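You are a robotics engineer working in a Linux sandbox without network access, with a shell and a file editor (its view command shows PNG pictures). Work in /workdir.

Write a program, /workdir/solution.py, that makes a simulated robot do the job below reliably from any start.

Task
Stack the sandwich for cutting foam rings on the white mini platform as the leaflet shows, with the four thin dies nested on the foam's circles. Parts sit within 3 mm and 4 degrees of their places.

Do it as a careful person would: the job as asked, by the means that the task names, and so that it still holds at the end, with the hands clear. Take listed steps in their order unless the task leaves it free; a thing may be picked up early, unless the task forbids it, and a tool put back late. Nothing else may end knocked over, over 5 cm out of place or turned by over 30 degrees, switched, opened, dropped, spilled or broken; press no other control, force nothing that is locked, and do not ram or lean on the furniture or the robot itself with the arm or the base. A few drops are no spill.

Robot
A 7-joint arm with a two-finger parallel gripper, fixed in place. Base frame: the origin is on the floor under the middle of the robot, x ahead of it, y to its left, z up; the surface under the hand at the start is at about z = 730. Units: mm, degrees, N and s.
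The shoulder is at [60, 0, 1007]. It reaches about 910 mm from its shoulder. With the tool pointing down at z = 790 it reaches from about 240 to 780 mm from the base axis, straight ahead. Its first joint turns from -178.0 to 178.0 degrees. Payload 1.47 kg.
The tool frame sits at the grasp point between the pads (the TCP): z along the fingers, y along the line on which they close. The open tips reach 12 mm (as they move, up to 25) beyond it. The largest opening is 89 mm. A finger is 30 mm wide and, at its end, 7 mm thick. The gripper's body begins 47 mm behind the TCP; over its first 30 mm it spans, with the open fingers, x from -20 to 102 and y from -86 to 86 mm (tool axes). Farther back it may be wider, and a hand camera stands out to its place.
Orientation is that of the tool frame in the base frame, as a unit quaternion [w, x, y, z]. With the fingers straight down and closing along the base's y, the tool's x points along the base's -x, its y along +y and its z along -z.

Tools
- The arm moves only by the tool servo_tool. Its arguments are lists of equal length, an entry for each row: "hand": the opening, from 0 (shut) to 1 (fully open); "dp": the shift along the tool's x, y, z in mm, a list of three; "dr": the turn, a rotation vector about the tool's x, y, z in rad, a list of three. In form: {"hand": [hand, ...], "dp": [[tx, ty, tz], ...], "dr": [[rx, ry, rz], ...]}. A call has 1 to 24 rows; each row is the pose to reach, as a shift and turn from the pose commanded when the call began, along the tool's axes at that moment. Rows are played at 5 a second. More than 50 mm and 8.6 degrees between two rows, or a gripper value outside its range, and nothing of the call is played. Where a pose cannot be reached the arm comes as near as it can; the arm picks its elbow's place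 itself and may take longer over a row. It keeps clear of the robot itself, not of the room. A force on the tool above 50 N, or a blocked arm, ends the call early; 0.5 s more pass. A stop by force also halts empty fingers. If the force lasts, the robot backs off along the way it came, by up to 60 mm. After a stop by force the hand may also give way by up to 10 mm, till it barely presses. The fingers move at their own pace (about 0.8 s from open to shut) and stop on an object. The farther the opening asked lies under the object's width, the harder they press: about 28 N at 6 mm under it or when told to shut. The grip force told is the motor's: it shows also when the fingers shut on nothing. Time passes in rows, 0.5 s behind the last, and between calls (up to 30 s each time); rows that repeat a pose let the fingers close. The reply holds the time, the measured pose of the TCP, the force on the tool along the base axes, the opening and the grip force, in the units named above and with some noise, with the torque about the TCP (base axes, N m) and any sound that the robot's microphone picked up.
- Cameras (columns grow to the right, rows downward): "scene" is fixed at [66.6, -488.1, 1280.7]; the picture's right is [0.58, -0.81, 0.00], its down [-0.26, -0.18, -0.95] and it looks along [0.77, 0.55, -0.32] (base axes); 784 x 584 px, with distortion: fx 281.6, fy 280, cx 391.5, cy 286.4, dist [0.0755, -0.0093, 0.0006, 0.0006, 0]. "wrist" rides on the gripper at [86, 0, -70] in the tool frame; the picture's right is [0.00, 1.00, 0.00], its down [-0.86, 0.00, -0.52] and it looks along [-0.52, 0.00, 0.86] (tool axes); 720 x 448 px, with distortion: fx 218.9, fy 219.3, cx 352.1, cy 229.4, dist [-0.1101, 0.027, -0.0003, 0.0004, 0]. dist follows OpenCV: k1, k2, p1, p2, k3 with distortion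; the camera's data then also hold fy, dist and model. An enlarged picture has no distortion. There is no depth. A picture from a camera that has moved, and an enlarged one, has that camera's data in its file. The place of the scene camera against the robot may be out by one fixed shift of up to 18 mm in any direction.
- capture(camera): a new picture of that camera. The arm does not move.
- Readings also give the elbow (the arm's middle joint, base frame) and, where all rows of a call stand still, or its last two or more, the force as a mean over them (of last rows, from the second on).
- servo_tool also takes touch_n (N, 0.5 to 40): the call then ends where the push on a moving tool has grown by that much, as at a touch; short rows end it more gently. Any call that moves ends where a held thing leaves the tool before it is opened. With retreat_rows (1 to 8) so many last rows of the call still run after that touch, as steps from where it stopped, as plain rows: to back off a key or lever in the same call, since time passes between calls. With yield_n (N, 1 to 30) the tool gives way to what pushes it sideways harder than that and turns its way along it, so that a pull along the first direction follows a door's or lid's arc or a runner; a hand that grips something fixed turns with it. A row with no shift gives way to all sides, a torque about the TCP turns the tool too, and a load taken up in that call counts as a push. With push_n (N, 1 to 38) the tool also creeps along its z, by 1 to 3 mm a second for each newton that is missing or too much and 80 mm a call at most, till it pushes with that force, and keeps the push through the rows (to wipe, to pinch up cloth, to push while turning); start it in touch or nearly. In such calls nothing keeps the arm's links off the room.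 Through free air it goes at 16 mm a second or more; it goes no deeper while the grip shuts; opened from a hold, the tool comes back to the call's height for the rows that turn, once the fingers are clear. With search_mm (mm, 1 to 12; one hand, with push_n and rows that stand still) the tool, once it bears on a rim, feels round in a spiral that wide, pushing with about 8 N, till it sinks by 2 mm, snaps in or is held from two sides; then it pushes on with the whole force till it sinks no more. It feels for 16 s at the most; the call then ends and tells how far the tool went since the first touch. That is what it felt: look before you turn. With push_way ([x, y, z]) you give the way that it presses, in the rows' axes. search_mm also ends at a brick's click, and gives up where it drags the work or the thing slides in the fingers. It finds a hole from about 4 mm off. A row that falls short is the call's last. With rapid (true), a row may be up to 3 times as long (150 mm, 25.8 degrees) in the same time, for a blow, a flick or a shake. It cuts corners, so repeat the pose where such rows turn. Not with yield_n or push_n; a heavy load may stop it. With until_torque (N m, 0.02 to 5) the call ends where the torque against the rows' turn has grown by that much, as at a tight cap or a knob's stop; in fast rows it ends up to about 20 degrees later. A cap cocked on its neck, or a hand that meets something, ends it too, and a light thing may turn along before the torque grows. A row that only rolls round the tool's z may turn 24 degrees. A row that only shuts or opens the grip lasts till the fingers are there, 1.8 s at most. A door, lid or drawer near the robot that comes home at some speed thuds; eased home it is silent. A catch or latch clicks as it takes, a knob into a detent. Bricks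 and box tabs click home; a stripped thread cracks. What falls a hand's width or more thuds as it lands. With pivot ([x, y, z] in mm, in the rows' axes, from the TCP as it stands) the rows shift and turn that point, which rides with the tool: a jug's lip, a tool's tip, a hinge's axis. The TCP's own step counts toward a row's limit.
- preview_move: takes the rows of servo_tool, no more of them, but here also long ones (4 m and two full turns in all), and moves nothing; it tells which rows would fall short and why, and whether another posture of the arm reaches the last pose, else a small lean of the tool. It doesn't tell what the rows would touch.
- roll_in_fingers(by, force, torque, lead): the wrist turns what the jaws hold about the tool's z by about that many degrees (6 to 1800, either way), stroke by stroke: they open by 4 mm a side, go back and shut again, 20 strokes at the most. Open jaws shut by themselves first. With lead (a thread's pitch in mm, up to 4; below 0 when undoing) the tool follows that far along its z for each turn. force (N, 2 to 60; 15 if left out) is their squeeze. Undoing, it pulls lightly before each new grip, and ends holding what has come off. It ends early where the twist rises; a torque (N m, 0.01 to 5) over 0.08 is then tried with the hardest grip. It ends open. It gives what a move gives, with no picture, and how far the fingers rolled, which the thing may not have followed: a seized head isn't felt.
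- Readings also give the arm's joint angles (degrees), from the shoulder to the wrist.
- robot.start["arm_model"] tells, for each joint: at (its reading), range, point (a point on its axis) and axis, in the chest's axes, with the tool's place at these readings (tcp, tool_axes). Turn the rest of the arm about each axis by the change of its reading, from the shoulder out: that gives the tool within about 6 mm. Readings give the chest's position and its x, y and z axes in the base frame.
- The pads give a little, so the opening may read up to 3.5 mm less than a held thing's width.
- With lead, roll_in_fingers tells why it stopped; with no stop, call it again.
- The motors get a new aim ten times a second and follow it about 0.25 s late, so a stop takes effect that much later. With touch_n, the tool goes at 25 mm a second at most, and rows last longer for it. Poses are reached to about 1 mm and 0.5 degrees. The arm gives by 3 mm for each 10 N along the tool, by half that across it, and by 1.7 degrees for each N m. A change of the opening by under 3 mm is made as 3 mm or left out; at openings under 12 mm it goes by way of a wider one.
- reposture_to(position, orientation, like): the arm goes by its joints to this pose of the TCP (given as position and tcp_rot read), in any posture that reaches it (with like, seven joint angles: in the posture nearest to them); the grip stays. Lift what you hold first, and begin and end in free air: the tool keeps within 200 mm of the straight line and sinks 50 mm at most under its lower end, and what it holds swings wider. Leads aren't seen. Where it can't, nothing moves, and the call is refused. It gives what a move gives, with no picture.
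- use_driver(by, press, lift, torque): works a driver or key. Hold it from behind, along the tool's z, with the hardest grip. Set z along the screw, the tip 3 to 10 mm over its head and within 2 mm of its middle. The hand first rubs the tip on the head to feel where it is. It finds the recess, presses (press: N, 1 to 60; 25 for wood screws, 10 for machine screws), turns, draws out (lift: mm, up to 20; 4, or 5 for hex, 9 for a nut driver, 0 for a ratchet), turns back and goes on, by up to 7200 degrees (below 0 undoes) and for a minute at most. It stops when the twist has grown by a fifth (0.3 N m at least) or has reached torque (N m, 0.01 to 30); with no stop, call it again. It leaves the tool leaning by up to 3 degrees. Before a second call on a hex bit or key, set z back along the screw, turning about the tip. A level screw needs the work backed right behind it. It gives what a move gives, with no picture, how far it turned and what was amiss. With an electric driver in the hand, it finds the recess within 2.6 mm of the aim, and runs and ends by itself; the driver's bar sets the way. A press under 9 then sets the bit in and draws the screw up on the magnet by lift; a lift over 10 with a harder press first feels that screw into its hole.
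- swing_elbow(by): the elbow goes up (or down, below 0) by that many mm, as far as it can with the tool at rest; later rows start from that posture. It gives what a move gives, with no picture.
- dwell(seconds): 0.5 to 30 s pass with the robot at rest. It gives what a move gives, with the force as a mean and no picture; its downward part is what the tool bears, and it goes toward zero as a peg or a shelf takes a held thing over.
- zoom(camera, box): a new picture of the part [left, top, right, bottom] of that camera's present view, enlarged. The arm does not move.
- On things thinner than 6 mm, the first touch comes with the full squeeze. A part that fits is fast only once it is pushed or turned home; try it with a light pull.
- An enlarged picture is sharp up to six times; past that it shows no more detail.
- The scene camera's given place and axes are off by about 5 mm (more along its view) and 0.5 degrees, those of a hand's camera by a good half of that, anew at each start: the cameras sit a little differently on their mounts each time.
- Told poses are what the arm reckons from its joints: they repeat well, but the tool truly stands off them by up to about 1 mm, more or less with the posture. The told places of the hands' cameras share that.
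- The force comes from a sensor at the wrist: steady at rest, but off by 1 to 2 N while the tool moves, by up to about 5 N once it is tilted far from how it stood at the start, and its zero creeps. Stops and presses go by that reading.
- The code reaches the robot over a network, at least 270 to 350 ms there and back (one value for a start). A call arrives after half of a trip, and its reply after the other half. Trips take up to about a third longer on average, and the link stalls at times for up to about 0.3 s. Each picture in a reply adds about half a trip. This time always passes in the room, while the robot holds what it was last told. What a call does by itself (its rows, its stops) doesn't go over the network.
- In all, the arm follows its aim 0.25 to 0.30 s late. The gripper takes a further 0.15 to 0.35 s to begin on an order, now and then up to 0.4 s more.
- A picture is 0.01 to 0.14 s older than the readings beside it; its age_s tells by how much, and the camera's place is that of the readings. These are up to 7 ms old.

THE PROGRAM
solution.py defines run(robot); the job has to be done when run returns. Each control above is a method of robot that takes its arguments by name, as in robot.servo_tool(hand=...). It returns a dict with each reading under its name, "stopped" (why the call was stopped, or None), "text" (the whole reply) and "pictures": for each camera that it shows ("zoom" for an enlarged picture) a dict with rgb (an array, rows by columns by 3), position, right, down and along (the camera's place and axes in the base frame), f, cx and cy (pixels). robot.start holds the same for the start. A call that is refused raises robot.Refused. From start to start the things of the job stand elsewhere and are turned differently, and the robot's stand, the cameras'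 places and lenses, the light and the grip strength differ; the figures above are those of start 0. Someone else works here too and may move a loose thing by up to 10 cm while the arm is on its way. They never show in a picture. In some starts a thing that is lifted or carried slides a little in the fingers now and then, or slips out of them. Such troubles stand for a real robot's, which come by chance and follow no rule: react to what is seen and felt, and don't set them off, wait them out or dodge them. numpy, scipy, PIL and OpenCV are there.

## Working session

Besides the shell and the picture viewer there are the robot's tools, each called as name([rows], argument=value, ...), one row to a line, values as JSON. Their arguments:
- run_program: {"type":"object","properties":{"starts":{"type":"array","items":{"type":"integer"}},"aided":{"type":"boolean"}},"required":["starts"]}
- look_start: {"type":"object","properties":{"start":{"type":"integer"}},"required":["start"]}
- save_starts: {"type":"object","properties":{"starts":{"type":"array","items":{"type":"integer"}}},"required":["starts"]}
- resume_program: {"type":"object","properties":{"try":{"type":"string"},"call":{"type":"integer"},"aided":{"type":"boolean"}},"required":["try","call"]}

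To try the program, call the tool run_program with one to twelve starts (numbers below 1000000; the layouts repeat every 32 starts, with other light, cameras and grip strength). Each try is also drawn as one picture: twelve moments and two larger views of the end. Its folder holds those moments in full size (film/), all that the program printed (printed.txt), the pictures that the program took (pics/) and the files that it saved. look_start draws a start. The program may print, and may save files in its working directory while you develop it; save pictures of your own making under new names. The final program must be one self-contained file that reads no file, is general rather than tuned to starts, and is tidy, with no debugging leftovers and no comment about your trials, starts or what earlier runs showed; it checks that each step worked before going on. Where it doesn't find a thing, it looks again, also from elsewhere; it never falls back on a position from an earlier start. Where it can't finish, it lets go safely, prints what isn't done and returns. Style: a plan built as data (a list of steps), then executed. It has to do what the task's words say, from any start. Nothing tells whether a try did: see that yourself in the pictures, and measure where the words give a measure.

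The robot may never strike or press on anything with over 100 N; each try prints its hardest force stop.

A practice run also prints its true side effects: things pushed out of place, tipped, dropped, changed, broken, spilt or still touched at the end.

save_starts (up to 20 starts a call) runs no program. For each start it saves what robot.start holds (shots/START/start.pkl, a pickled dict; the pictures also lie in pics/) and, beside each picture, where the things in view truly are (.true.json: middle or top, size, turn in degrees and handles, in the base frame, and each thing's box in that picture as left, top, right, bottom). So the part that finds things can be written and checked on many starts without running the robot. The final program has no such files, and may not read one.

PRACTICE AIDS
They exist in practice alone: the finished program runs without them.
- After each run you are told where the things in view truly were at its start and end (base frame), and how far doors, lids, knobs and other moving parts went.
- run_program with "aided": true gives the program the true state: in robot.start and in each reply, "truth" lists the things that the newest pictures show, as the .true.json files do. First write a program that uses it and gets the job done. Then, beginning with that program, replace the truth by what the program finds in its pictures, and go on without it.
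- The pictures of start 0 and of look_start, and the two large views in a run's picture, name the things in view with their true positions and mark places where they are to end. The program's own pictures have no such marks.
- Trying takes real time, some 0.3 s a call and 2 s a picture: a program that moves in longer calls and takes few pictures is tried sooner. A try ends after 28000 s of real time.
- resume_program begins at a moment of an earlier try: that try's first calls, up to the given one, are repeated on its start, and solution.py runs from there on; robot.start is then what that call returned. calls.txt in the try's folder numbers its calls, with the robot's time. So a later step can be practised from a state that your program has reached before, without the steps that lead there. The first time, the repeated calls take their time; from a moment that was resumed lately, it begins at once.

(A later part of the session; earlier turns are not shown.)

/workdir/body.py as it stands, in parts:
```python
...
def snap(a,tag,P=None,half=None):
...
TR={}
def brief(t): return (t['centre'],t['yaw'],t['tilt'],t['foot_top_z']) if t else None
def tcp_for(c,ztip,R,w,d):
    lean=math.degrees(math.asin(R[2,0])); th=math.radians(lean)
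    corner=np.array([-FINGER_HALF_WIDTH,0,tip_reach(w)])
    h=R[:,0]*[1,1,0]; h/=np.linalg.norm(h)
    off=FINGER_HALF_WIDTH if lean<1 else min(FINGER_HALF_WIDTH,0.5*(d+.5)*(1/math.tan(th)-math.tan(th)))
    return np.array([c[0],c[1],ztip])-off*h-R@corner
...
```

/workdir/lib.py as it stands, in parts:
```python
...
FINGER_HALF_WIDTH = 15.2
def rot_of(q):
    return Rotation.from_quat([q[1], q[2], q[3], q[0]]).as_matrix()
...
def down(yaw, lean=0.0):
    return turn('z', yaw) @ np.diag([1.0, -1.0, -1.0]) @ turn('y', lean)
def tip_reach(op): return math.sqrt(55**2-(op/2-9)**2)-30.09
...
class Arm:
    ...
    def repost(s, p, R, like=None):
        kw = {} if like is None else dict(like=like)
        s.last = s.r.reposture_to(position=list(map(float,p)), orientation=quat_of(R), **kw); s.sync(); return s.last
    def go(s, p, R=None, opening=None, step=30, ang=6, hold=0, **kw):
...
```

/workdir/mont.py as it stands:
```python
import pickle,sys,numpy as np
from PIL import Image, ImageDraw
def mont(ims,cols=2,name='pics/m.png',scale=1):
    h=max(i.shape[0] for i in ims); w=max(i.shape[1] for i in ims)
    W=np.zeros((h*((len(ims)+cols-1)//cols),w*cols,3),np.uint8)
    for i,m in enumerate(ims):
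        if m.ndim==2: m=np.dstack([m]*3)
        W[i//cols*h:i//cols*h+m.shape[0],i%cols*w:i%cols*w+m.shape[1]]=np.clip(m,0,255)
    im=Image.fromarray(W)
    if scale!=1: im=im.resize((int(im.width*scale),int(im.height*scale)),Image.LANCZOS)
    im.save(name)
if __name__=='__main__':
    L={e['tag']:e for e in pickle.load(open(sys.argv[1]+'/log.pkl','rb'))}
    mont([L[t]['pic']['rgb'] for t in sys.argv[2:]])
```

View /workdir/pics/m.png

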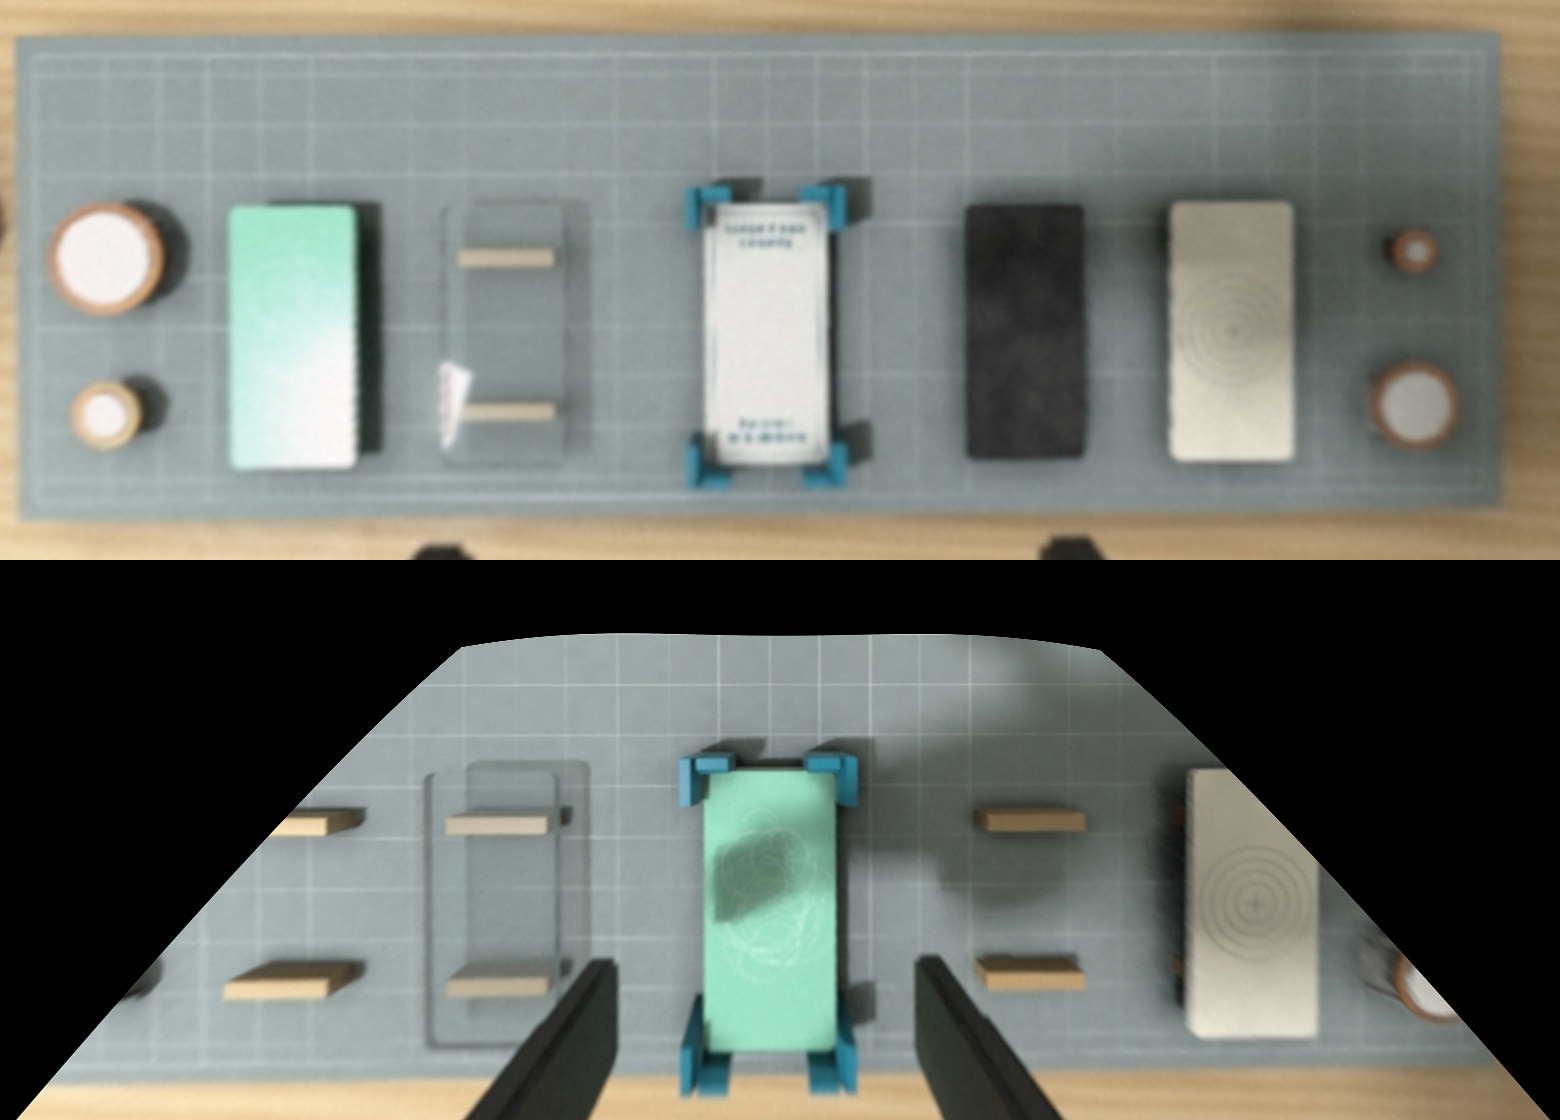

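```bash
cd /workdir; cp body.py body_aided.py; cat head.py > body.py; cat >> body.py <<'E'
def tipz(a,op): return round(a.last['position'][2]+(rot_of(a.last['tcp_rot'])@[-FINGER_HALF_WIDTH*(a.R[2,0]>.02),0,tip_reach(op)])[2],1)
def job(robot):
    a = Arm(robot)
    for t in robot.start['truth']: TR[t['name'].split()[0]]=t
    a.repost([470,-95,1000], down(0), like=[0,0,0,110,0,65,0]); R=down(0)
    for key,w,spot in (('small',30,(690,0)),('tiny',19,(690,-150))):
        d=5
        a.go(tcp_for(TR[key]['centre'],795,R,w,d),R,opening=w+12); snap(a,'x'); c=TR[key]['centre']
        a.go(tcp_for(c,756-d,R,w,d),step=8)
        r=a.go(a.p,opening=w-2,hold=4)
        a.go(tcp_for(c,785,R,w,d),step=10)
        a.go(tcp_for(spot,785,R,w,d))
        a.go(tcp_for(spot,755,R,w,d)); a.go(tcp_for(spot,740,R,w,d),step=1,touch_n=2); zb=tipz(a,w)
        a.go(a.p,opening=w+8,hold=3); snap(a,'x'); print('laid',zb,brief(TR[key]))
        for lean,press,close in ((0,0,w-8),(0,2,w-2),(0,4,w-2),(0,4,0),(0,7,w-2),(2,3,w-2),(-2,3,w-2)):
            c=np.array(TR[key]['centre']); Rs=down(0,lean)
            p=lambda z: np.array([c[0],c[1],z])-Rs@[0,0,tip_reach(w)]
            a.go(p(zb+6),Rs,opening=w+8)
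            a.go(p(zb-press),step=1,hold=2); f=a.last['contact_force'][2]
            r=a.go(a.p,opening=close,hold=6); print('  pinch',lean,press,close,'F',f,'z',tipz(a,w),r['gripper_width'],r['finger_force'],r['contact_force'][2],end=' ')
            r=a.go(p(zb+12),step=4); snap(a,key+'_p'); print(r['finger_force'],brief(TR[key])[::3])
            a.go(p(740),step=1,touch_n=2); a.go(a.p,opening=w+8,hold=3); snap(a,'x')
        a.go(a.p+[0,0,40],R)
E
cat lib.py body.py > solution.py
```

```text
(no output)
```

run_program(starts=[0], aided=true)

```text
start 0: the program ran to its end; ended at 246 s after 135 calls; force stops 0; side effects: none; picture: runs/012_start0/film.png
truly, at the start (base frame, mm): black card spacer middle [592.0, -220.0, 756.0], turned -90.0 degrees; green mini pad middle [592.0, 130.0, 757.0], turned -90.0 degrees; marked foam strip middle [592.0, -320.0, 757.0], turned -90.0 degrees; tiny copper circle die middle [630.0, -410.0, 757.0], turned -90.0 degrees; small copper circle die middle [555.0, 220.0, 757.0], turned -90.0 degrees; medium copper circle die middle [555.0, -410.0, 757.0], turned -90.0 degrees; large copper circle die middle [630.0, 220.0, 757.0], turned -90.0 degrees; clear mini pad middle [592.0, 30.0, 757.0], turned -90.0 degrees; white mini platform middle [592.0, -95.0, 752.0], turned -90.0 degrees; thin die board middle [620.0, -95.0, 750.0], turned -90.0 degrees; yellow t-shirt middle [635.0, 416.0, 758.0], its own corners (two of the hem, then the upper outer ends) [[698.0, 398.0, 732.0], [669.0, 485.0, 732.0], [639.0, 512.0, 731.0], [679.0, 334.0, 731.0]], the middle of its top edge [535.0, 437.0, 732.0], 21% lying open
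truly, at the end (base frame, mm): black card spacer middle [592.0, -220.0, 756.0], turned -90.0 degrees; green mini pad middle [592.0, 130.0, 757.0], turned -90.0 degrees; marked foam strip middle [592.0, -320.0, 757.0], turned -90.0 degrees; tiny copper circle die middle [688.0, -150.0, 748.0], turned -90.0 degrees; small copper circle die middle [685.0, 1.0, 748.0], turned -91.0 degrees; medium copper circle die middle [555.0, -410.0, 757.0], turned -90.0 degrees; large copper circle die middle [630.0, 220.0, 757.0], turned -90.0 degrees; clear mini pad middle [592.0, 30.0, 757.0], turned -90.0 degrees; thin die board middle [620.0, -95.0, 750.0], turned -90.0 degrees; white mini platform middle [592.0, -95.0, 752.0], turned -90.0 degrees; die sandwich leaflet middle [884.0, -86.0, 863.0], turned -84.0 degrees
laid 747.3 ([690.0, -1.0, 748.0], -90.0, 0, [747.0, 748.0])
  pinch 0 0 22 F 0.1 z 748.3 22.0 0.1 2.4 0.2 ([690.0, -2.0, 748.0], [747.0, 748.0])
  pinch 0 2 28 F 2.3 z 747.7 27.9 0.3 4.4 0.1 ([690.0, -2.0, 748.0], [747.0, 748.0])
SHORT [690.   -2.  767.9] [691.0, -2.9, 772.2] 28.3 58.3 None None
  pinch 0 4 28 F 5.1 z 747.6 28.3 0.2 6.2 SHORT [690.   -2.  783.9] [688.1, -1.0, 778.7] 27.9 59.7 None None
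0.0 ([689.0, -2.0, 748.0], [747.0, 748.0])
SHORT [689.   -2.  767.9] [690.2, -1.8, 772.1] 0.0 72.7 None None
  pinch 0 4 0 F 5.4 z 747.5 0.0 21.8 7.4 SHORT [689.   -2.  783.9] [687.6, -2.3, 779.2] 0.0 73.9 stopped in row 3: the held thing left the tool; the commanded pose is now the measured one None
20.1 ([688.0, -2.0, 748.0], [747.0, 748.0])
SHORT [688.    1.  764.9] [688.4, 1.8, 770.9] 38.4 84.5 None None
  pinch 0 7 28 F 9.8 z 747.1 28.9 1.3 10.2 SHORT [688.    1.  783.9] [687.6, 0.6, 777.5] 28.3 88.7 None None
0.1 ([687.0, 2.0, 748.0], [747.0, 748.0])
  pinch 2 3 28 F 3.8 z 747.1 28.3 0.2 5.9 0.1 ([686.0, 1.0, 748.0], [747.0, 748.0])
  pinch -2 3 28 F 3.4 z 747.4 28.3 0.8 4.9 0.0 ([685.0, 1.0, 748.0], [747.0, 748.0])
laid 747.0 ([690.0, -150.0, 748.0], -90.0, 0, [747.0, 748.0])
  pinch 0 0 11 F -0.4 z 748.1 10.8 0.1 2.1 0.1 ([690.0, -150.0, 748.0], [747.0, 748.0])
  pinch 0 2 17 F 3.6 z 747.6 17.3 0.4 4.2 0.1 ([690.0, -151.0, 748.0], [747.0, 748.0])
SHORT [ 690.  -151.   767.9] [690.9, -151.3, 772.3] 17.7 180.1 None None
  pinch 0 4 17 F 6.3 z 747.4 17.7 1.2 6.3 SHORT [ 690.  -151.   783.9] [688.4, -150.3, 779.0] 17.3 181.5 None None
0.0 ([690.0, -151.0, 748.0], [747.0, 748.0])
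SHORT [ 690.  -151.   767.9] [690.1, -151.3, 771.9] 27.2 191.4 None None
  pinch 0 4 0 F 6.5 z 747.3 0.0 22.7 6.4 SHORT [ 690.  -151.   783.9] [690.1, -150.8, 779.0] 0.0 195.6 stopped in row 4: the held thing left the tool; the commanded pose is now the measured one None
21.7 ([689.0, -151.0, 748.0], [747.0, 748.0])
SHORT [ 689.  -149.   764.9] [689.7, -149.3, 771.8] 27.2 206.2 None None
  pinch 0 7 17 F 10.8 z 747.2 17.7 0.9 10.1 SHORT [ 689.  -149.   783.9] [688.0, -148.9, 777.0] 17.3 210.4 None None
0.0 ([688.0, -149.0, 748.0], [747.0, 748.0])
  pinch 2 3 17 F 4.3 z 747.0 17.7 1.1 4.6 0.1 ([688.0, -149.0, 748.0], [747.0, 748.0])
  pinch -2 3 17 F 3.8 z 747.5 17.3 1.2 3.9 0.2 ([688.0, -150.0, 748.0], [747.0, 748.0])
```

```bash
mkdir -p /workdir/src; cd /workdir; cat > src/a_head.py <<'E'
"""Stack the die-cutting sandwich on the white mini platform, in the leaflet's order.

All lengths are in mm, angles in degrees and forces in N; places are in the base frame.
"""
import math
from dataclasses import dataclass, replace

import cv2
import numpy as np
from scipy.optimize import least_squares
from scipy.spatial.transform import Rotation

# The things of the job.
TABLE_Z = 730.0
BOARD = (240.0, 740.0, 17.0)        # depth, length, thickness of the gridded board
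GRID_PITCH = 25.0
PLATE = (124.0, 58.0)               # length and width of the platform and of every plate
RING_WALL = 3.0
REST_HEIGHT = 9.0                   # risers and pedestals hold the parts this far over the board
UP = np.array([0.0, 0.0, 1.0])


@dataclass(frozen=True)
class Part:
    name: str
    look: str                       # black, green, white, clear or copper
    width: float
    thickness: float
    squeeze: float = 2.0            # how far under its width the jaws are asked to close

    @property
    def is_ring(self):
        return self.look == "copper"


PLATFORM = Part("white platform", "white", PLATE[1], 10.0)
SPACER = Part("black card spacer", "black", PLATE[1], 1.0, squeeze=1.0)
GREEN_PAD = Part("green pad", "green", PLATE[1], 3.0)
FOAM = Part("foam strip", "white", PLATE[1], 2.0, squeeze=4.0)
DIES = [Part(f"{size} die", "copper", width, 1.0)
        for size, width in (("tiny", 19.0), ("small", 30.0), ("medium", 41.0), ("large", 52.0))]
CLEAR_PAD = Part("clear pad", "clear", PLATE[1], 3.0)


# ---------------------------------------------------------------- geometry

def turn(axis, degrees):
    return Rotation.from_euler(axis, degrees, degrees=True).as_matrix()


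def wrap(degrees, period=360.0):
    return (degrees + period / 2) % period - period / 2


def unit(vectors):
    return vectors / np.linalg.norm(vectors, axis=-1, keepdims=True)


@dataclass(frozen=True)
class Pose:
    """A flat thing's place: the middle of its top face and its axes (x along a plate's length)."""
    at: np.ndarray
    axes: np.ndarray

    @staticmethod
    def level(x, y, z, yaw):
        return Pose(np.array([x, y, z], float), turn("z", yaw))

    @property
    def yaw(self):
        return math.degrees(math.atan2(self.axes[1, 0], self.axes[0, 0]))

    @property
    def tilt(self):
        return math.degrees(math.acos(min(1.0, abs(self.axes[2, 2]))))

    def world(self, local):
        return self.at + np.asarray(local, float) @ self.axes.T

    def local(self, world):
        return (np.asarray(world, float) - self.at) @ self.axes

    def moved(self, change):
        """Shifted by change[:3] and turned by the rotation vector change[3:], both in its own axes."""
        spin = Rotation.from_rotvec(np.radians(change[3:])).as_matrix()
        return Pose(self.world(change[:3]), self.axes @ spin)

    def at_height(self, z):
        return Pose(np.array([self.at[0], self.at[1], z]), self.axes)


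def rectangle(length, width, spacing, margin):
    """Points on a rectangle's sides, short of its corners, and their outward normals."""
    points, normals = [], []
    for axis, half, span in ((0, length / 2, width / 2), (1, width / 2, length / 2)):
        for sign in (-1.0, 1.0):
            for s in np.linspace(margin - span, span - margin, int(2 * (span - margin) / spacing) + 1):
                normal = sign * np.eye(3)[axis]
                points.append(half * normal + s * np.eye(3)[1 - axis])
                normals.append(normal)
    return np.array(points), np.array(normals)


def circle(radius, count):
    """Points on a circle and their outward normals."""
    angles = (np.arange(count) + 0.5) * 2 * np.pi / count
    normals = np.stack([np.cos(angles), np.sin(angles), np.zeros(count)], axis=1)
    return radius * normals, normals


def grid_lines(spacing):
    """Points on the board's printed lines, between their crossings, and the normals to the lines."""
    points, normals = [], []
    counts = [int((size / 2 - 15) // GRID_PITCH) for size in BOARD[:2]]
    for axis in (0, 1):
        span = counts[1 - axis] * GRID_PITCH
        for line in range(-counts[axis], counts[axis] + 1):
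            for s in np.arange(spacing / 2 - span, span, spacing):
                points.append(line * GRID_PITCH * np.eye(3)[axis] + s * np.eye(3)[1 - axis])
                normals.append(np.eye(3)[axis])
    return np.array(points), np.array(normals)


E
cat > src/b_view.py <<'E'
# ---------------------------------------------------------------- pictures

class View:
    """A picture with its camera. The mount corrects the told camera pose, in the camera's own axes."""

    def __init__(self, picture, mount):
        self.picture = picture
        self.rgb = picture["rgb"].astype(np.float32)
        self.told = Pose(np.array(picture["position"], float),
                         np.array([picture["right"], picture["down"], picture["along"]], float).T)
        self.camera = self.told.moved(mount)

    def pixels(self, points):
        p = self.picture
        seen = self.camera.local(points)
        depth = np.maximum(seen[..., 2], 1e-3)
        x, y = seen[..., 0] / depth, seen[..., 1] / depth
        outside = x * x + y * y > 6.0
        if p.get("dist") is not None:
            k1, k2, p1, p2, k3 = p["dist"]
            r2 = np.minimum(x * x + y * y, 6.0)
            gain = 1 + r2 * (k1 + r2 * (k2 + r2 * k3))
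            x, y = (x * gain + 2 * p1 * x * y + p2 * (r2 + 2 * x * x),
                    y * gain + 2 * p2 * x * y + p1 * (r2 + 2 * y * y))
        found = np.stack([p["cx"] + p["f"] * x, p["cy"] + p.get("fy", p["f"]) * y], axis=-1)
        found[outside] = -1000.0
        return found

    def colours(self, points):
        """The colours at a two-dimensional array of points; NaN outside the picture."""
        where = self.pixels(points).astype(np.float32)
        return cv2.remap(self.rgb, where[..., 0], where[..., 1], cv2.INTER_LINEAR,
                         borderMode=cv2.BORDER_CONSTANT, borderValue=(np.nan,) * 3)

    def plan_view(self, pose, half_x, half_y, cell):
        """The picture laid out on a pose's plane: rows run along its x, columns along its y."""
        nx, ny = round(half_x / cell), round(half_y / cell)
        x, y = np.mgrid[-nx:nx + 1, -ny:ny + 1] * cell
        return self.colours(pose.world(np.stack([x, y, np.zeros_like(x)], axis=-1)))


def brightness(rgb):
    return np.log(rgb.mean(axis=-1) + 8.0)


def warmth(rgb):
    """Red against blue: high on copper and wood, low on the board's mat, lowest on the teal guides."""
    return np.log((rgb[..., 0] + 8.0) / (rgb[..., 2] + 8.0))


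def greenness(rgb):
    return np.log((rgb[..., 1] + 8.0) / (rgb[..., 0] + 8.0))


def shifted(values, by, axis):
    """values[i + by] along an axis; NaN beyond the ends."""
    result = np.roll(values, -by, axis)
    ends = [slice(None)] * values.ndim
    ends[axis] = slice(-by, None) if by > 0 else slice(None, -by)
    result[tuple(ends)] = np.nan
    return result


def drop(values, gap, axis):
    """How much the values fall across each place."""
    return shifted(values, -gap, axis) - shifted(values, gap, axis)


def ridge(values, gap, axis):
    """How far each value stands over its neighbours on both sides."""
    return values - np.maximum(shifted(values, -gap, axis), shifted(values, gap, axis))


@dataclass(frozen=True)
class Marks:
    """Model points matched in a picture: each must lie in a plane through the camera."""
    points: np.ndarray              # in the thing's own axes
    planes: np.ndarray              # plane normals in camera axes, scaled to give pixels
    found: np.ndarray               # which of the model's points were matched

    def misses(self, camera, pose):
        return np.sum(camera.local(pose.world(self.points)) * self.planes, axis=1)


def match(view, pose, points, normals, response, reach, least, smear=0.0):
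    """Look along each normal, within reach, for the place where response(colours) peaks."""
    tangents = np.cross(UP, normals)
    centres, across, along = pose.world(points), normals @ pose.axes.T, tangents @ pose.axes.T
    sight = centres - view.camera.at
    pixel = np.linalg.norm(sight, axis=1) / view.picture["f"]
    facing = np.abs(np.sum(unit(np.cross(sight, along)) * across, axis=1))
    pace = 0.5 * pixel / np.maximum(facing, 0.3)
    count = int(min(reach / pace.min(), 150)) + 8
    offsets = pace[:, None] * np.arange(-count, count + 1)
    line = centres[:, None] + offsets[..., None] * across[:, None]
    colours = np.mean([view.colours(line + s * along[:, None]) for s in np.linspace(-smear, smear, 5)], axis=0)
    strength = np.nan_to_num(response(cv2.GaussianBlur(colours, (5, 1), 1.0)), nan=-1.0)
    within = np.abs(offsets) <= np.maximum(reach, 2 * pace)[:, None]
    best = np.clip(np.argmax(np.where(within, strength, -1.0), axis=1), 1, 2 * count - 1)
    rows = np.arange(len(points))
    before, peak, after = (strength[rows, best + k] for k in (-1, 0, 1))
    found = (peak > least) & (peak >= before) & (peak >= after) & (np.minimum(before, after) > -1.0)
    nudge = 0.5 * (after - before) / np.maximum(2 * peak - before - after, 1e-9)
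    hits = centres + (offsets[rows, best] + np.clip(nudge, -1, 1) * pace)[:, None] * across
    planes = unit(np.cross(hits - view.camera.at, along)) @ view.camera.axes / pixel[:, None]
    return Marks(points[found], planes[found], found)


def solve(misses, start, spread, scale):
    """Robust least squares over misses(values); spread is how far each value may stray from zero."""
    def residuals(values):
        raw = misses(values) / scale
        return np.concatenate([np.sign(raw) * np.sqrt(np.log1p(raw * raw)), values / spread])
    return least_squares(residuals, start, x_scale=np.minimum(spread, 1.0), max_nfev=25).x


E
cat > src/c_board.py <<'E'
# ---------------------------------------------------------------- the board and the camera's mount

def side_scores(falls_x, falls_y, half_x, half_y):
    """Mean outward fall along each of a rectangle's four sides, for every place of its middle."""
    scores = []
    for axis, falls, half, span in ((0, falls_x, half_x, half_y), (1, falls_y, half_y, half_x)):
        length = 2 * round(0.9 * span) + 1
        for sign in (-1, 1):
            mean = cv2.blur(np.nan_to_num(falls(sign)), (length, 1) if axis == 0 else (1, length))
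            scores.append(np.nan_to_num(shifted(mean, sign * round(half), axis)))
    return np.array(scores)


def find_board(view):
    """The board's rough pose, its x pointing away from the robot, or None."""
    cell, half = 6.0, 1100.0
    best_score, best = 0.0, None
    for yaw in np.arange(0.0, 180.0, 2.0):
        plane = Pose.level(350.0, 0.0, TABLE_Z + BOARD[2], yaw)
        rgb = view.plan_view(plane, half, half, cell)
        cool = np.where(rgb.mean(axis=-1) > 45.0, -warmth(rgb), np.nan)
        falls = [np.tanh(drop(cool, 2, axis) / 0.25) for axis in (0, 1)]
        sides = side_scores(lambda s: s * falls[0], lambda s: s * falls[1], BOARD[0] / 2 / cell, BOARD[1] / 2 / cell)
        score = (sides[0] + sides[1] + 0.5 * (sides[2] + sides[3]) + np.minimum(sides[0], sides[1])) / 4
        place = np.unravel_index(np.argmax(score), score.shape)
        if score[place] > best_score:
            at = plane.world([*(np.array(place) - score.shape[0] // 2) * cell, 0.0])
            best_score = score[place]
            best = Pose.level(*at, yaw if plane.axes[:, 0] @ at > 0 else yaw - 180.0)
    DEBUG['board_score'] = best_score
    return best if best_score > 0.45 else None


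def board_marks(view, board, reach, with_grid):
    outline = rectangle(BOARD[0], BOARD[1], 12.0, 10.0)
    if not with_grid:
        return match(view, board, *outline, lambda rgb: -drop(warmth(rgb), 4, 1), reach, 0.12, 3.0)

    def printed_line(rgb):
        light = brightness(rgb)
        plain = np.abs(drop(light, 6, 1)) + np.abs(drop(warmth(rgb), 6, 1)) < 0.08
        return np.where(plain, light - 0.5 * (shifted(light, -4, 1) + shifted(light, 4, 1)), 0.0)
    return match(view, board, *grid_lines(GRID_PITCH / 2), printed_line, reach, 0.015, 3.0)


def calibrate(pictures, board):
    """The camera's mount and the board's pose that agree best with pictures from several tool poses."""
    spread = np.array([6.0, 6.0, 8.0, 0.4, 0.4, 0.4, 50.0, 50.0, 3.0, 10.0])
    values = np.zeros(10)

    def placed(v):
        return board.moved(np.array([v[6], v[7], v[8], 0.0, 0.0, v[9]]))

    for reach, with_grid, scale in ((30.0, False, 4.0), (10.0, False, 2.0), (5.0, True, 1.0), (2.0, True, 0.6)):
        views = [View(picture, values[:6]) for picture in pictures]
        marks = [board_marks(view, placed(values), reach, with_grid) for view in views]

        def misses(v):
            return np.concatenate([m.misses(view.told.moved(v[:6]), placed(v)) for view, m in zip(views, marks)])
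        values = solve(misses, values, spread, scale)
    DEBUG['cal'] = [(len(m.points), np.median(np.abs(m.misses(view.told.moved(values[:6]), placed(values)))).round(2)) for view, m in zip(views, marks)]
    agreed = np.sum(np.abs(misses(values)) < 1.0)
    return (values[:6], placed(values)) if agreed > 50 * len(pictures) else None


E
cat > dev.py <<'E'
import pickle,glob,json,sys,time,warnings
src=''.join(open(f).read() for f in sorted(glob.glob('/workdir/src/*.py')))
DEBUG={}
exec(compile(src,'all.py','exec'))
from mont import mont
np.set_printoptions(precision=2,suppress=True,linewidth=170)
def load(d): return {e['tag']:e for e in pickle.load(open(d+'/log.pkl','rb'))}
RUNS=sorted(glob.glob('runs/008*')+glob.glob('runs/010*')+glob.glob('runs/011*'))
E
cat > t1.py <<'E'
from dev import *
out=[]
for s in range(32):
    d=pickle.load(open(f'shots/{s}/start.pkl','rb'))
    T={}
    for c in('scene','wrist'):
        for t in json.load(open(f'shots/{s}/pics/000_{c}.true.json'))['things']: T[t['name'].split()[0]]=t
    Y=T['black']['yaw']+90; c=Pose.level(*T['black']['centre'],Y).world([28,125,0])
    t=time.time(); b=find_board(View(d['pictures']['wrist'],np.zeros(6)))
    out.append(f"{s}:{DEBUG['board_score']:.2f} "+('none' if b is None else f"{np.linalg.norm((b.at-c)[:2]):.0f}mm {b.yaw-Y:.0f}"))
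print(' | '.join(out),time.time()-t)
cal={}
for d in RUNS:
    L=load(d); T=L['cal0']['truth']; Y=T['black']['yaw']+90; c=Pose.level(*T['black']['centre'],Y).world([28,125,0]); c[2]=747
    b=find_board(View(L['cal0']['pic'],np.zeros(6)))
    t=time.time(); m,B=calibrate([L[f'cal{i}']['pic'] for i in range(5)],b); cal[d]=(m,B.at,B.axes)
    print(d[5:],m,B.at-c,round(B.yaw-Y,2),[f'{n}/{e}' for n,e in DEBUG['cal']],round(time.time()-t,1))
pickle.dump(cal,open('cal.pkl','wb'))
E
python3 t1.py
```

```text
0:0.81 12mm 0 | 1:0.90 12mm 0 | 2:0.71 3mm 1 | 3:0.87 6mm 0 | 4:0.88 7mm 0 | 5:0.83 4mm 1 | 6:0.91 9mm 0 | 7:0.71 10mm 1 | 8:0.93 12mm -1 | 9:0.84 10mm 0 | 10:0.85 8mm 0 | 11:0.83 5mm -1 | 12:0.80 6mm 0 | 13:0.65 5mm 1 | 14:0.85 8mm 0 | 15:0.90 1mm 0 | 16:0.87 8mm 0 | 17:0.74 8mm -1 | 18:0.82 7mm 0 | 19:0.72 9mm 1 | 20:0.67 1mm 0 | 21:0.83 8mm 1 | 22:0.83 6mm -1 | 23:0.88 6mm 0 | 24:0.83 4mm 2 | 25:0.88 5mm 0 | 26:0.88 13mm 0 | 27:0.70 9mm -1 | 28:0.68 7mm 1 | 29:0.79 2mm -1 | 30:0.85 5mm 0 | 31:0.83 6mm 0 1.6023924350738525
008_start0 [ 2.06  2.11 -8.17 -0.26  0.24  0.11] [-1.39  2.13  0.34] 0.28 ['496/0.2', '332/0.2', '339/0.17', '496/0.2', '341/0.21'] 0.3
008_start1 [-0.47  2.33  1.47 -0.26  0.11  0.26] [-0.97  1.17  0.4 ] 0.1 ['528/0.2', '322/0.17', '344/0.21', '479/0.19', '341/0.2'] 0.3
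008_start4 [ 0.25 -1.56 -2.43 -0.2  -0.1   0.02] [-1.8  -0.58 -0.72] 0.05 ['495/0.18', '301/0.16', '327/0.19', '469/0.2', '339/0.2'] 0.3
008_start5 [-0.4   0.22  9.05 -0.05 -0.12  0.01] [-0.61  0.13  0.12] 0.09 ['489/0.18', '304/0.17', '322/0.18', '429/0.17', '277/0.18'] 0.3
010_start10 [ 2.07  1.    2.06 -0.12  0.39  0.45] [0.67 2.23 0.04] -0.05 ['439/0.21', '286/0.19', '307/0.14', '412/0.16', '296/0.2'] 0.3
010_start11 [ 1.82  0.12  0.33 -0.17  0.29 -0.28] [ 2.13 -1.13 -0.06] 0.13 ['468/0.2', '326/0.18', '335/0.18', '446/0.17', '298/0.23'] 0.3
010_start12 [ 0.43 -0.96  5.36 -0.02  0.18 -0.23] [ 0.37 -0.74  0.94] 0.37 ['489/0.24', '322/0.21', '334/0.2', '439/0.22', '292/0.25'] 0.3
010_start13 [ 0.1   1.75  5.83 -0.08 -0.1  -0.02] [0.81 1.23 0.3 ] -0.03 ['502/0.18', '321/0.19', '352/0.17', '481/0.2', '314/0.23'] 0.4
010_start2 [-1.52  0.9   0.43  0.06 -0.1  -0.09] [ 1.58 -1.96  0.99] -0.19 ['518/0.2', '330/0.18', '336/0.15', '468/0.16', '314/0.18'] 0.3
010_start3 [-1.67 -0.54 -3.36 -0.15 -0.26 -0.07] [ 1.38 -0.37  0.3 ] -0.03 ['494/0.21', '319/0.14', '325/0.15', '476/0.16', '336/0.2'] 0.3
010_start6 [-0.5  -0.67  1.37 -0.15 -0.32  0.25] [2.29 1.   0.07] -0.01 ['444/0.2', '296/0.2', '319/0.19', '436/0.16', '305/0.22'] 0.3
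010_start7 [ 0.39  0.45  1.43 -0.1   0.02 -0.13] [-0.64  1.07 -0.85] 0.14 ['512/0.18', '309/0.19', '328/0.16', '452/0.13', '321/0.19'] 0.3
010_start8 [ 3.23  2.2  -0.8  -0.17  0.26 -0.25] [-0.58 -1.12  0.11] 0.13 ['409/0.22', '283/0.19', '326/0.14', '442/0.15', '328/0.21'] 0.3
010_start9 [ 1.82 -0.39 -4.23 -0.23  0.09  0.07] [-1.65 -0.13  0.95] -0.18 ['514/0.18', '326/0.18', '356/0.18', '489/0.16', '362/0.21'] 0.3
011_start1 [-0.47  2.33  1.47 -0.26  0.11  0.26] [-0.97  1.17  0.4 ] 0.1 ['528/0.2', '322/0.17', '344/0.21', '479/0.19', '341/0.2'] 0.3
011_start10 [ 2.13  1.41  1.51 -0.14  0.39  0.37] [0.52 2.15 0.67] 0.03 ['438/0.17', '280/0.2', '296/0.14', '415/0.14', '286/0.22'] 0.4
011_start3 [-1.72 -0.77 -3.09 -0.17 -0.24 -0.14] [ 1.36 -0.3  -0.1 ] 0.04 ['494/0.21', '317/0.15', '326/0.17', '458/0.16', '345/0.19'] 0.3
011_start8 [ 3.25  2.56 -1.53 -0.16  0.25 -0.19] [-0.51 -1.27  0.67] 0.07 ['427/0.22', '291/0.23', '316/0.19', '443/0.17', '308/0.29'] 0.4
```

```bash
cd /workdir; cat > t2.py <<'E'
from dev import *
from lib import rot_of
for d in ('runs/008_start0','runs/010_start11'):
    L=load(d); print(L['cal0']['keys'],L['black_lookz']['keys'])
    for t in ('start','cal0','cal1','cal2','cal3','tiny_lookz','large_placed'):
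        e=L[t]; R=rot_of(e['tcp_rot']); p=e['pic']
        print(t,p['position']-e['position']-R@[86,0,-70], (R.T@p['along']).round(4).tolist(),(R.T@p['right']).round(4).tolist())
E
python3 t2.py
```

```text
['stopped', 'text', 'taken', 'truth', 'pictures'] ['stopped', 'text', '1.93 times; it has an f, cx and cy of its own', 'truth', 'pictures']
start [-1.1  2.1  0. ] [-0.5156, -0.0009, 0.8568] [0.0004, 1.0, 0.0013]
cal0 [-0.76  1.51  0.2 ] [-0.5175, 0.0002, 0.8557] [0.0, 1.0, -0.0004]
cal1 [-0.86  1.87 -0.76] [-0.5193, 0.0007, 0.8547] [0.0024, 1.0, 0.0005]
cal2 [-0.56  0.96  0.07] [-0.5159, 0.0031, 0.8567] [0.0029, 1.0, -0.0018]
cal3 [-0.64  1.39  0.24] [-0.5186, -0.001, 0.855] [-0.0015, 1.0, 0.0003]
tiny_lookz [-0.86  2.29 -0.07] [-0.5196, 0.001, 0.8544] [-0.0008, 1.0, -0.0016]
large_placed [-0.6  1.8 -0.2] [-0.5189, 0.0012, 0.8549] [0.0012, 1.0, -0.0006]
['stopped', 'text', 'taken', 'truth', 'pictures'] ['stopped', 'text', '1.94 times; it has an f, cx and cy of its own', 'truth', 'pictures']
start [1.4  0.42 0.3 ] [-0.5162, 0.0002, 0.8564] [0.0007, 1.0, 0.0003]
cal0 [ 1.23  0.48 -0.01] [-0.5169, 0.0015, 0.8561] [0.0022, 1.0, -0.0004]
cal1 [1.86 0.4  0.36] [-0.5174, -0.0021, 0.8557] [-0.0008, 1.0, 0.002]
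cal2 [ 2.45  0.14 -0.02] [-0.5168, 0.0029, 0.8562] [0.0006, 1.0, -0.0031]
cal3 [ 2.93 -0.4   1.02] [-0.5181, -0.0007, 0.8554] [-0.0026, 1.0, -0.0008]
tiny_lookz [1.75 0.65 0.14] [-0.5169, 0.0016, 0.856] [0.001, 1.0, -0.0012]
large_placed [1.85 0.42 0.12] [-0.5177, -0.0008, 0.8556] [0.0007, 1.0, 0.0013]
```

```bash
cd /workdir; cat > t2.py <<'E'
from dev import *
cal=pickle.load(open('cal.pkl','rb'))
ims=[[],[],[]]
for d in RUNS[:12]:
    L=load(d); m,at,ax=cal[d]; B=Pose(at,ax)
    for k,(t,loc) in enumerate((('clear_lookz',[-28,125,12]),('cal3',[-28,125,12]),('clear_hoverz',[-28,0,30.5]))):
        v=View(L[t]['pic'],m); im=np.nan_to_num(v.plan_view(Pose(B.world(loc),B.axes),80,44,.4))[::-1,::-1]
        if k<2: im=(im-np.median(im))*2.5+128
        ims[k].append(im)
mont(ims[0][:7]+ims[1][:7]+ims[2][:7],cols=7)
E
python3 t2.py
```

```text
(no output)
```

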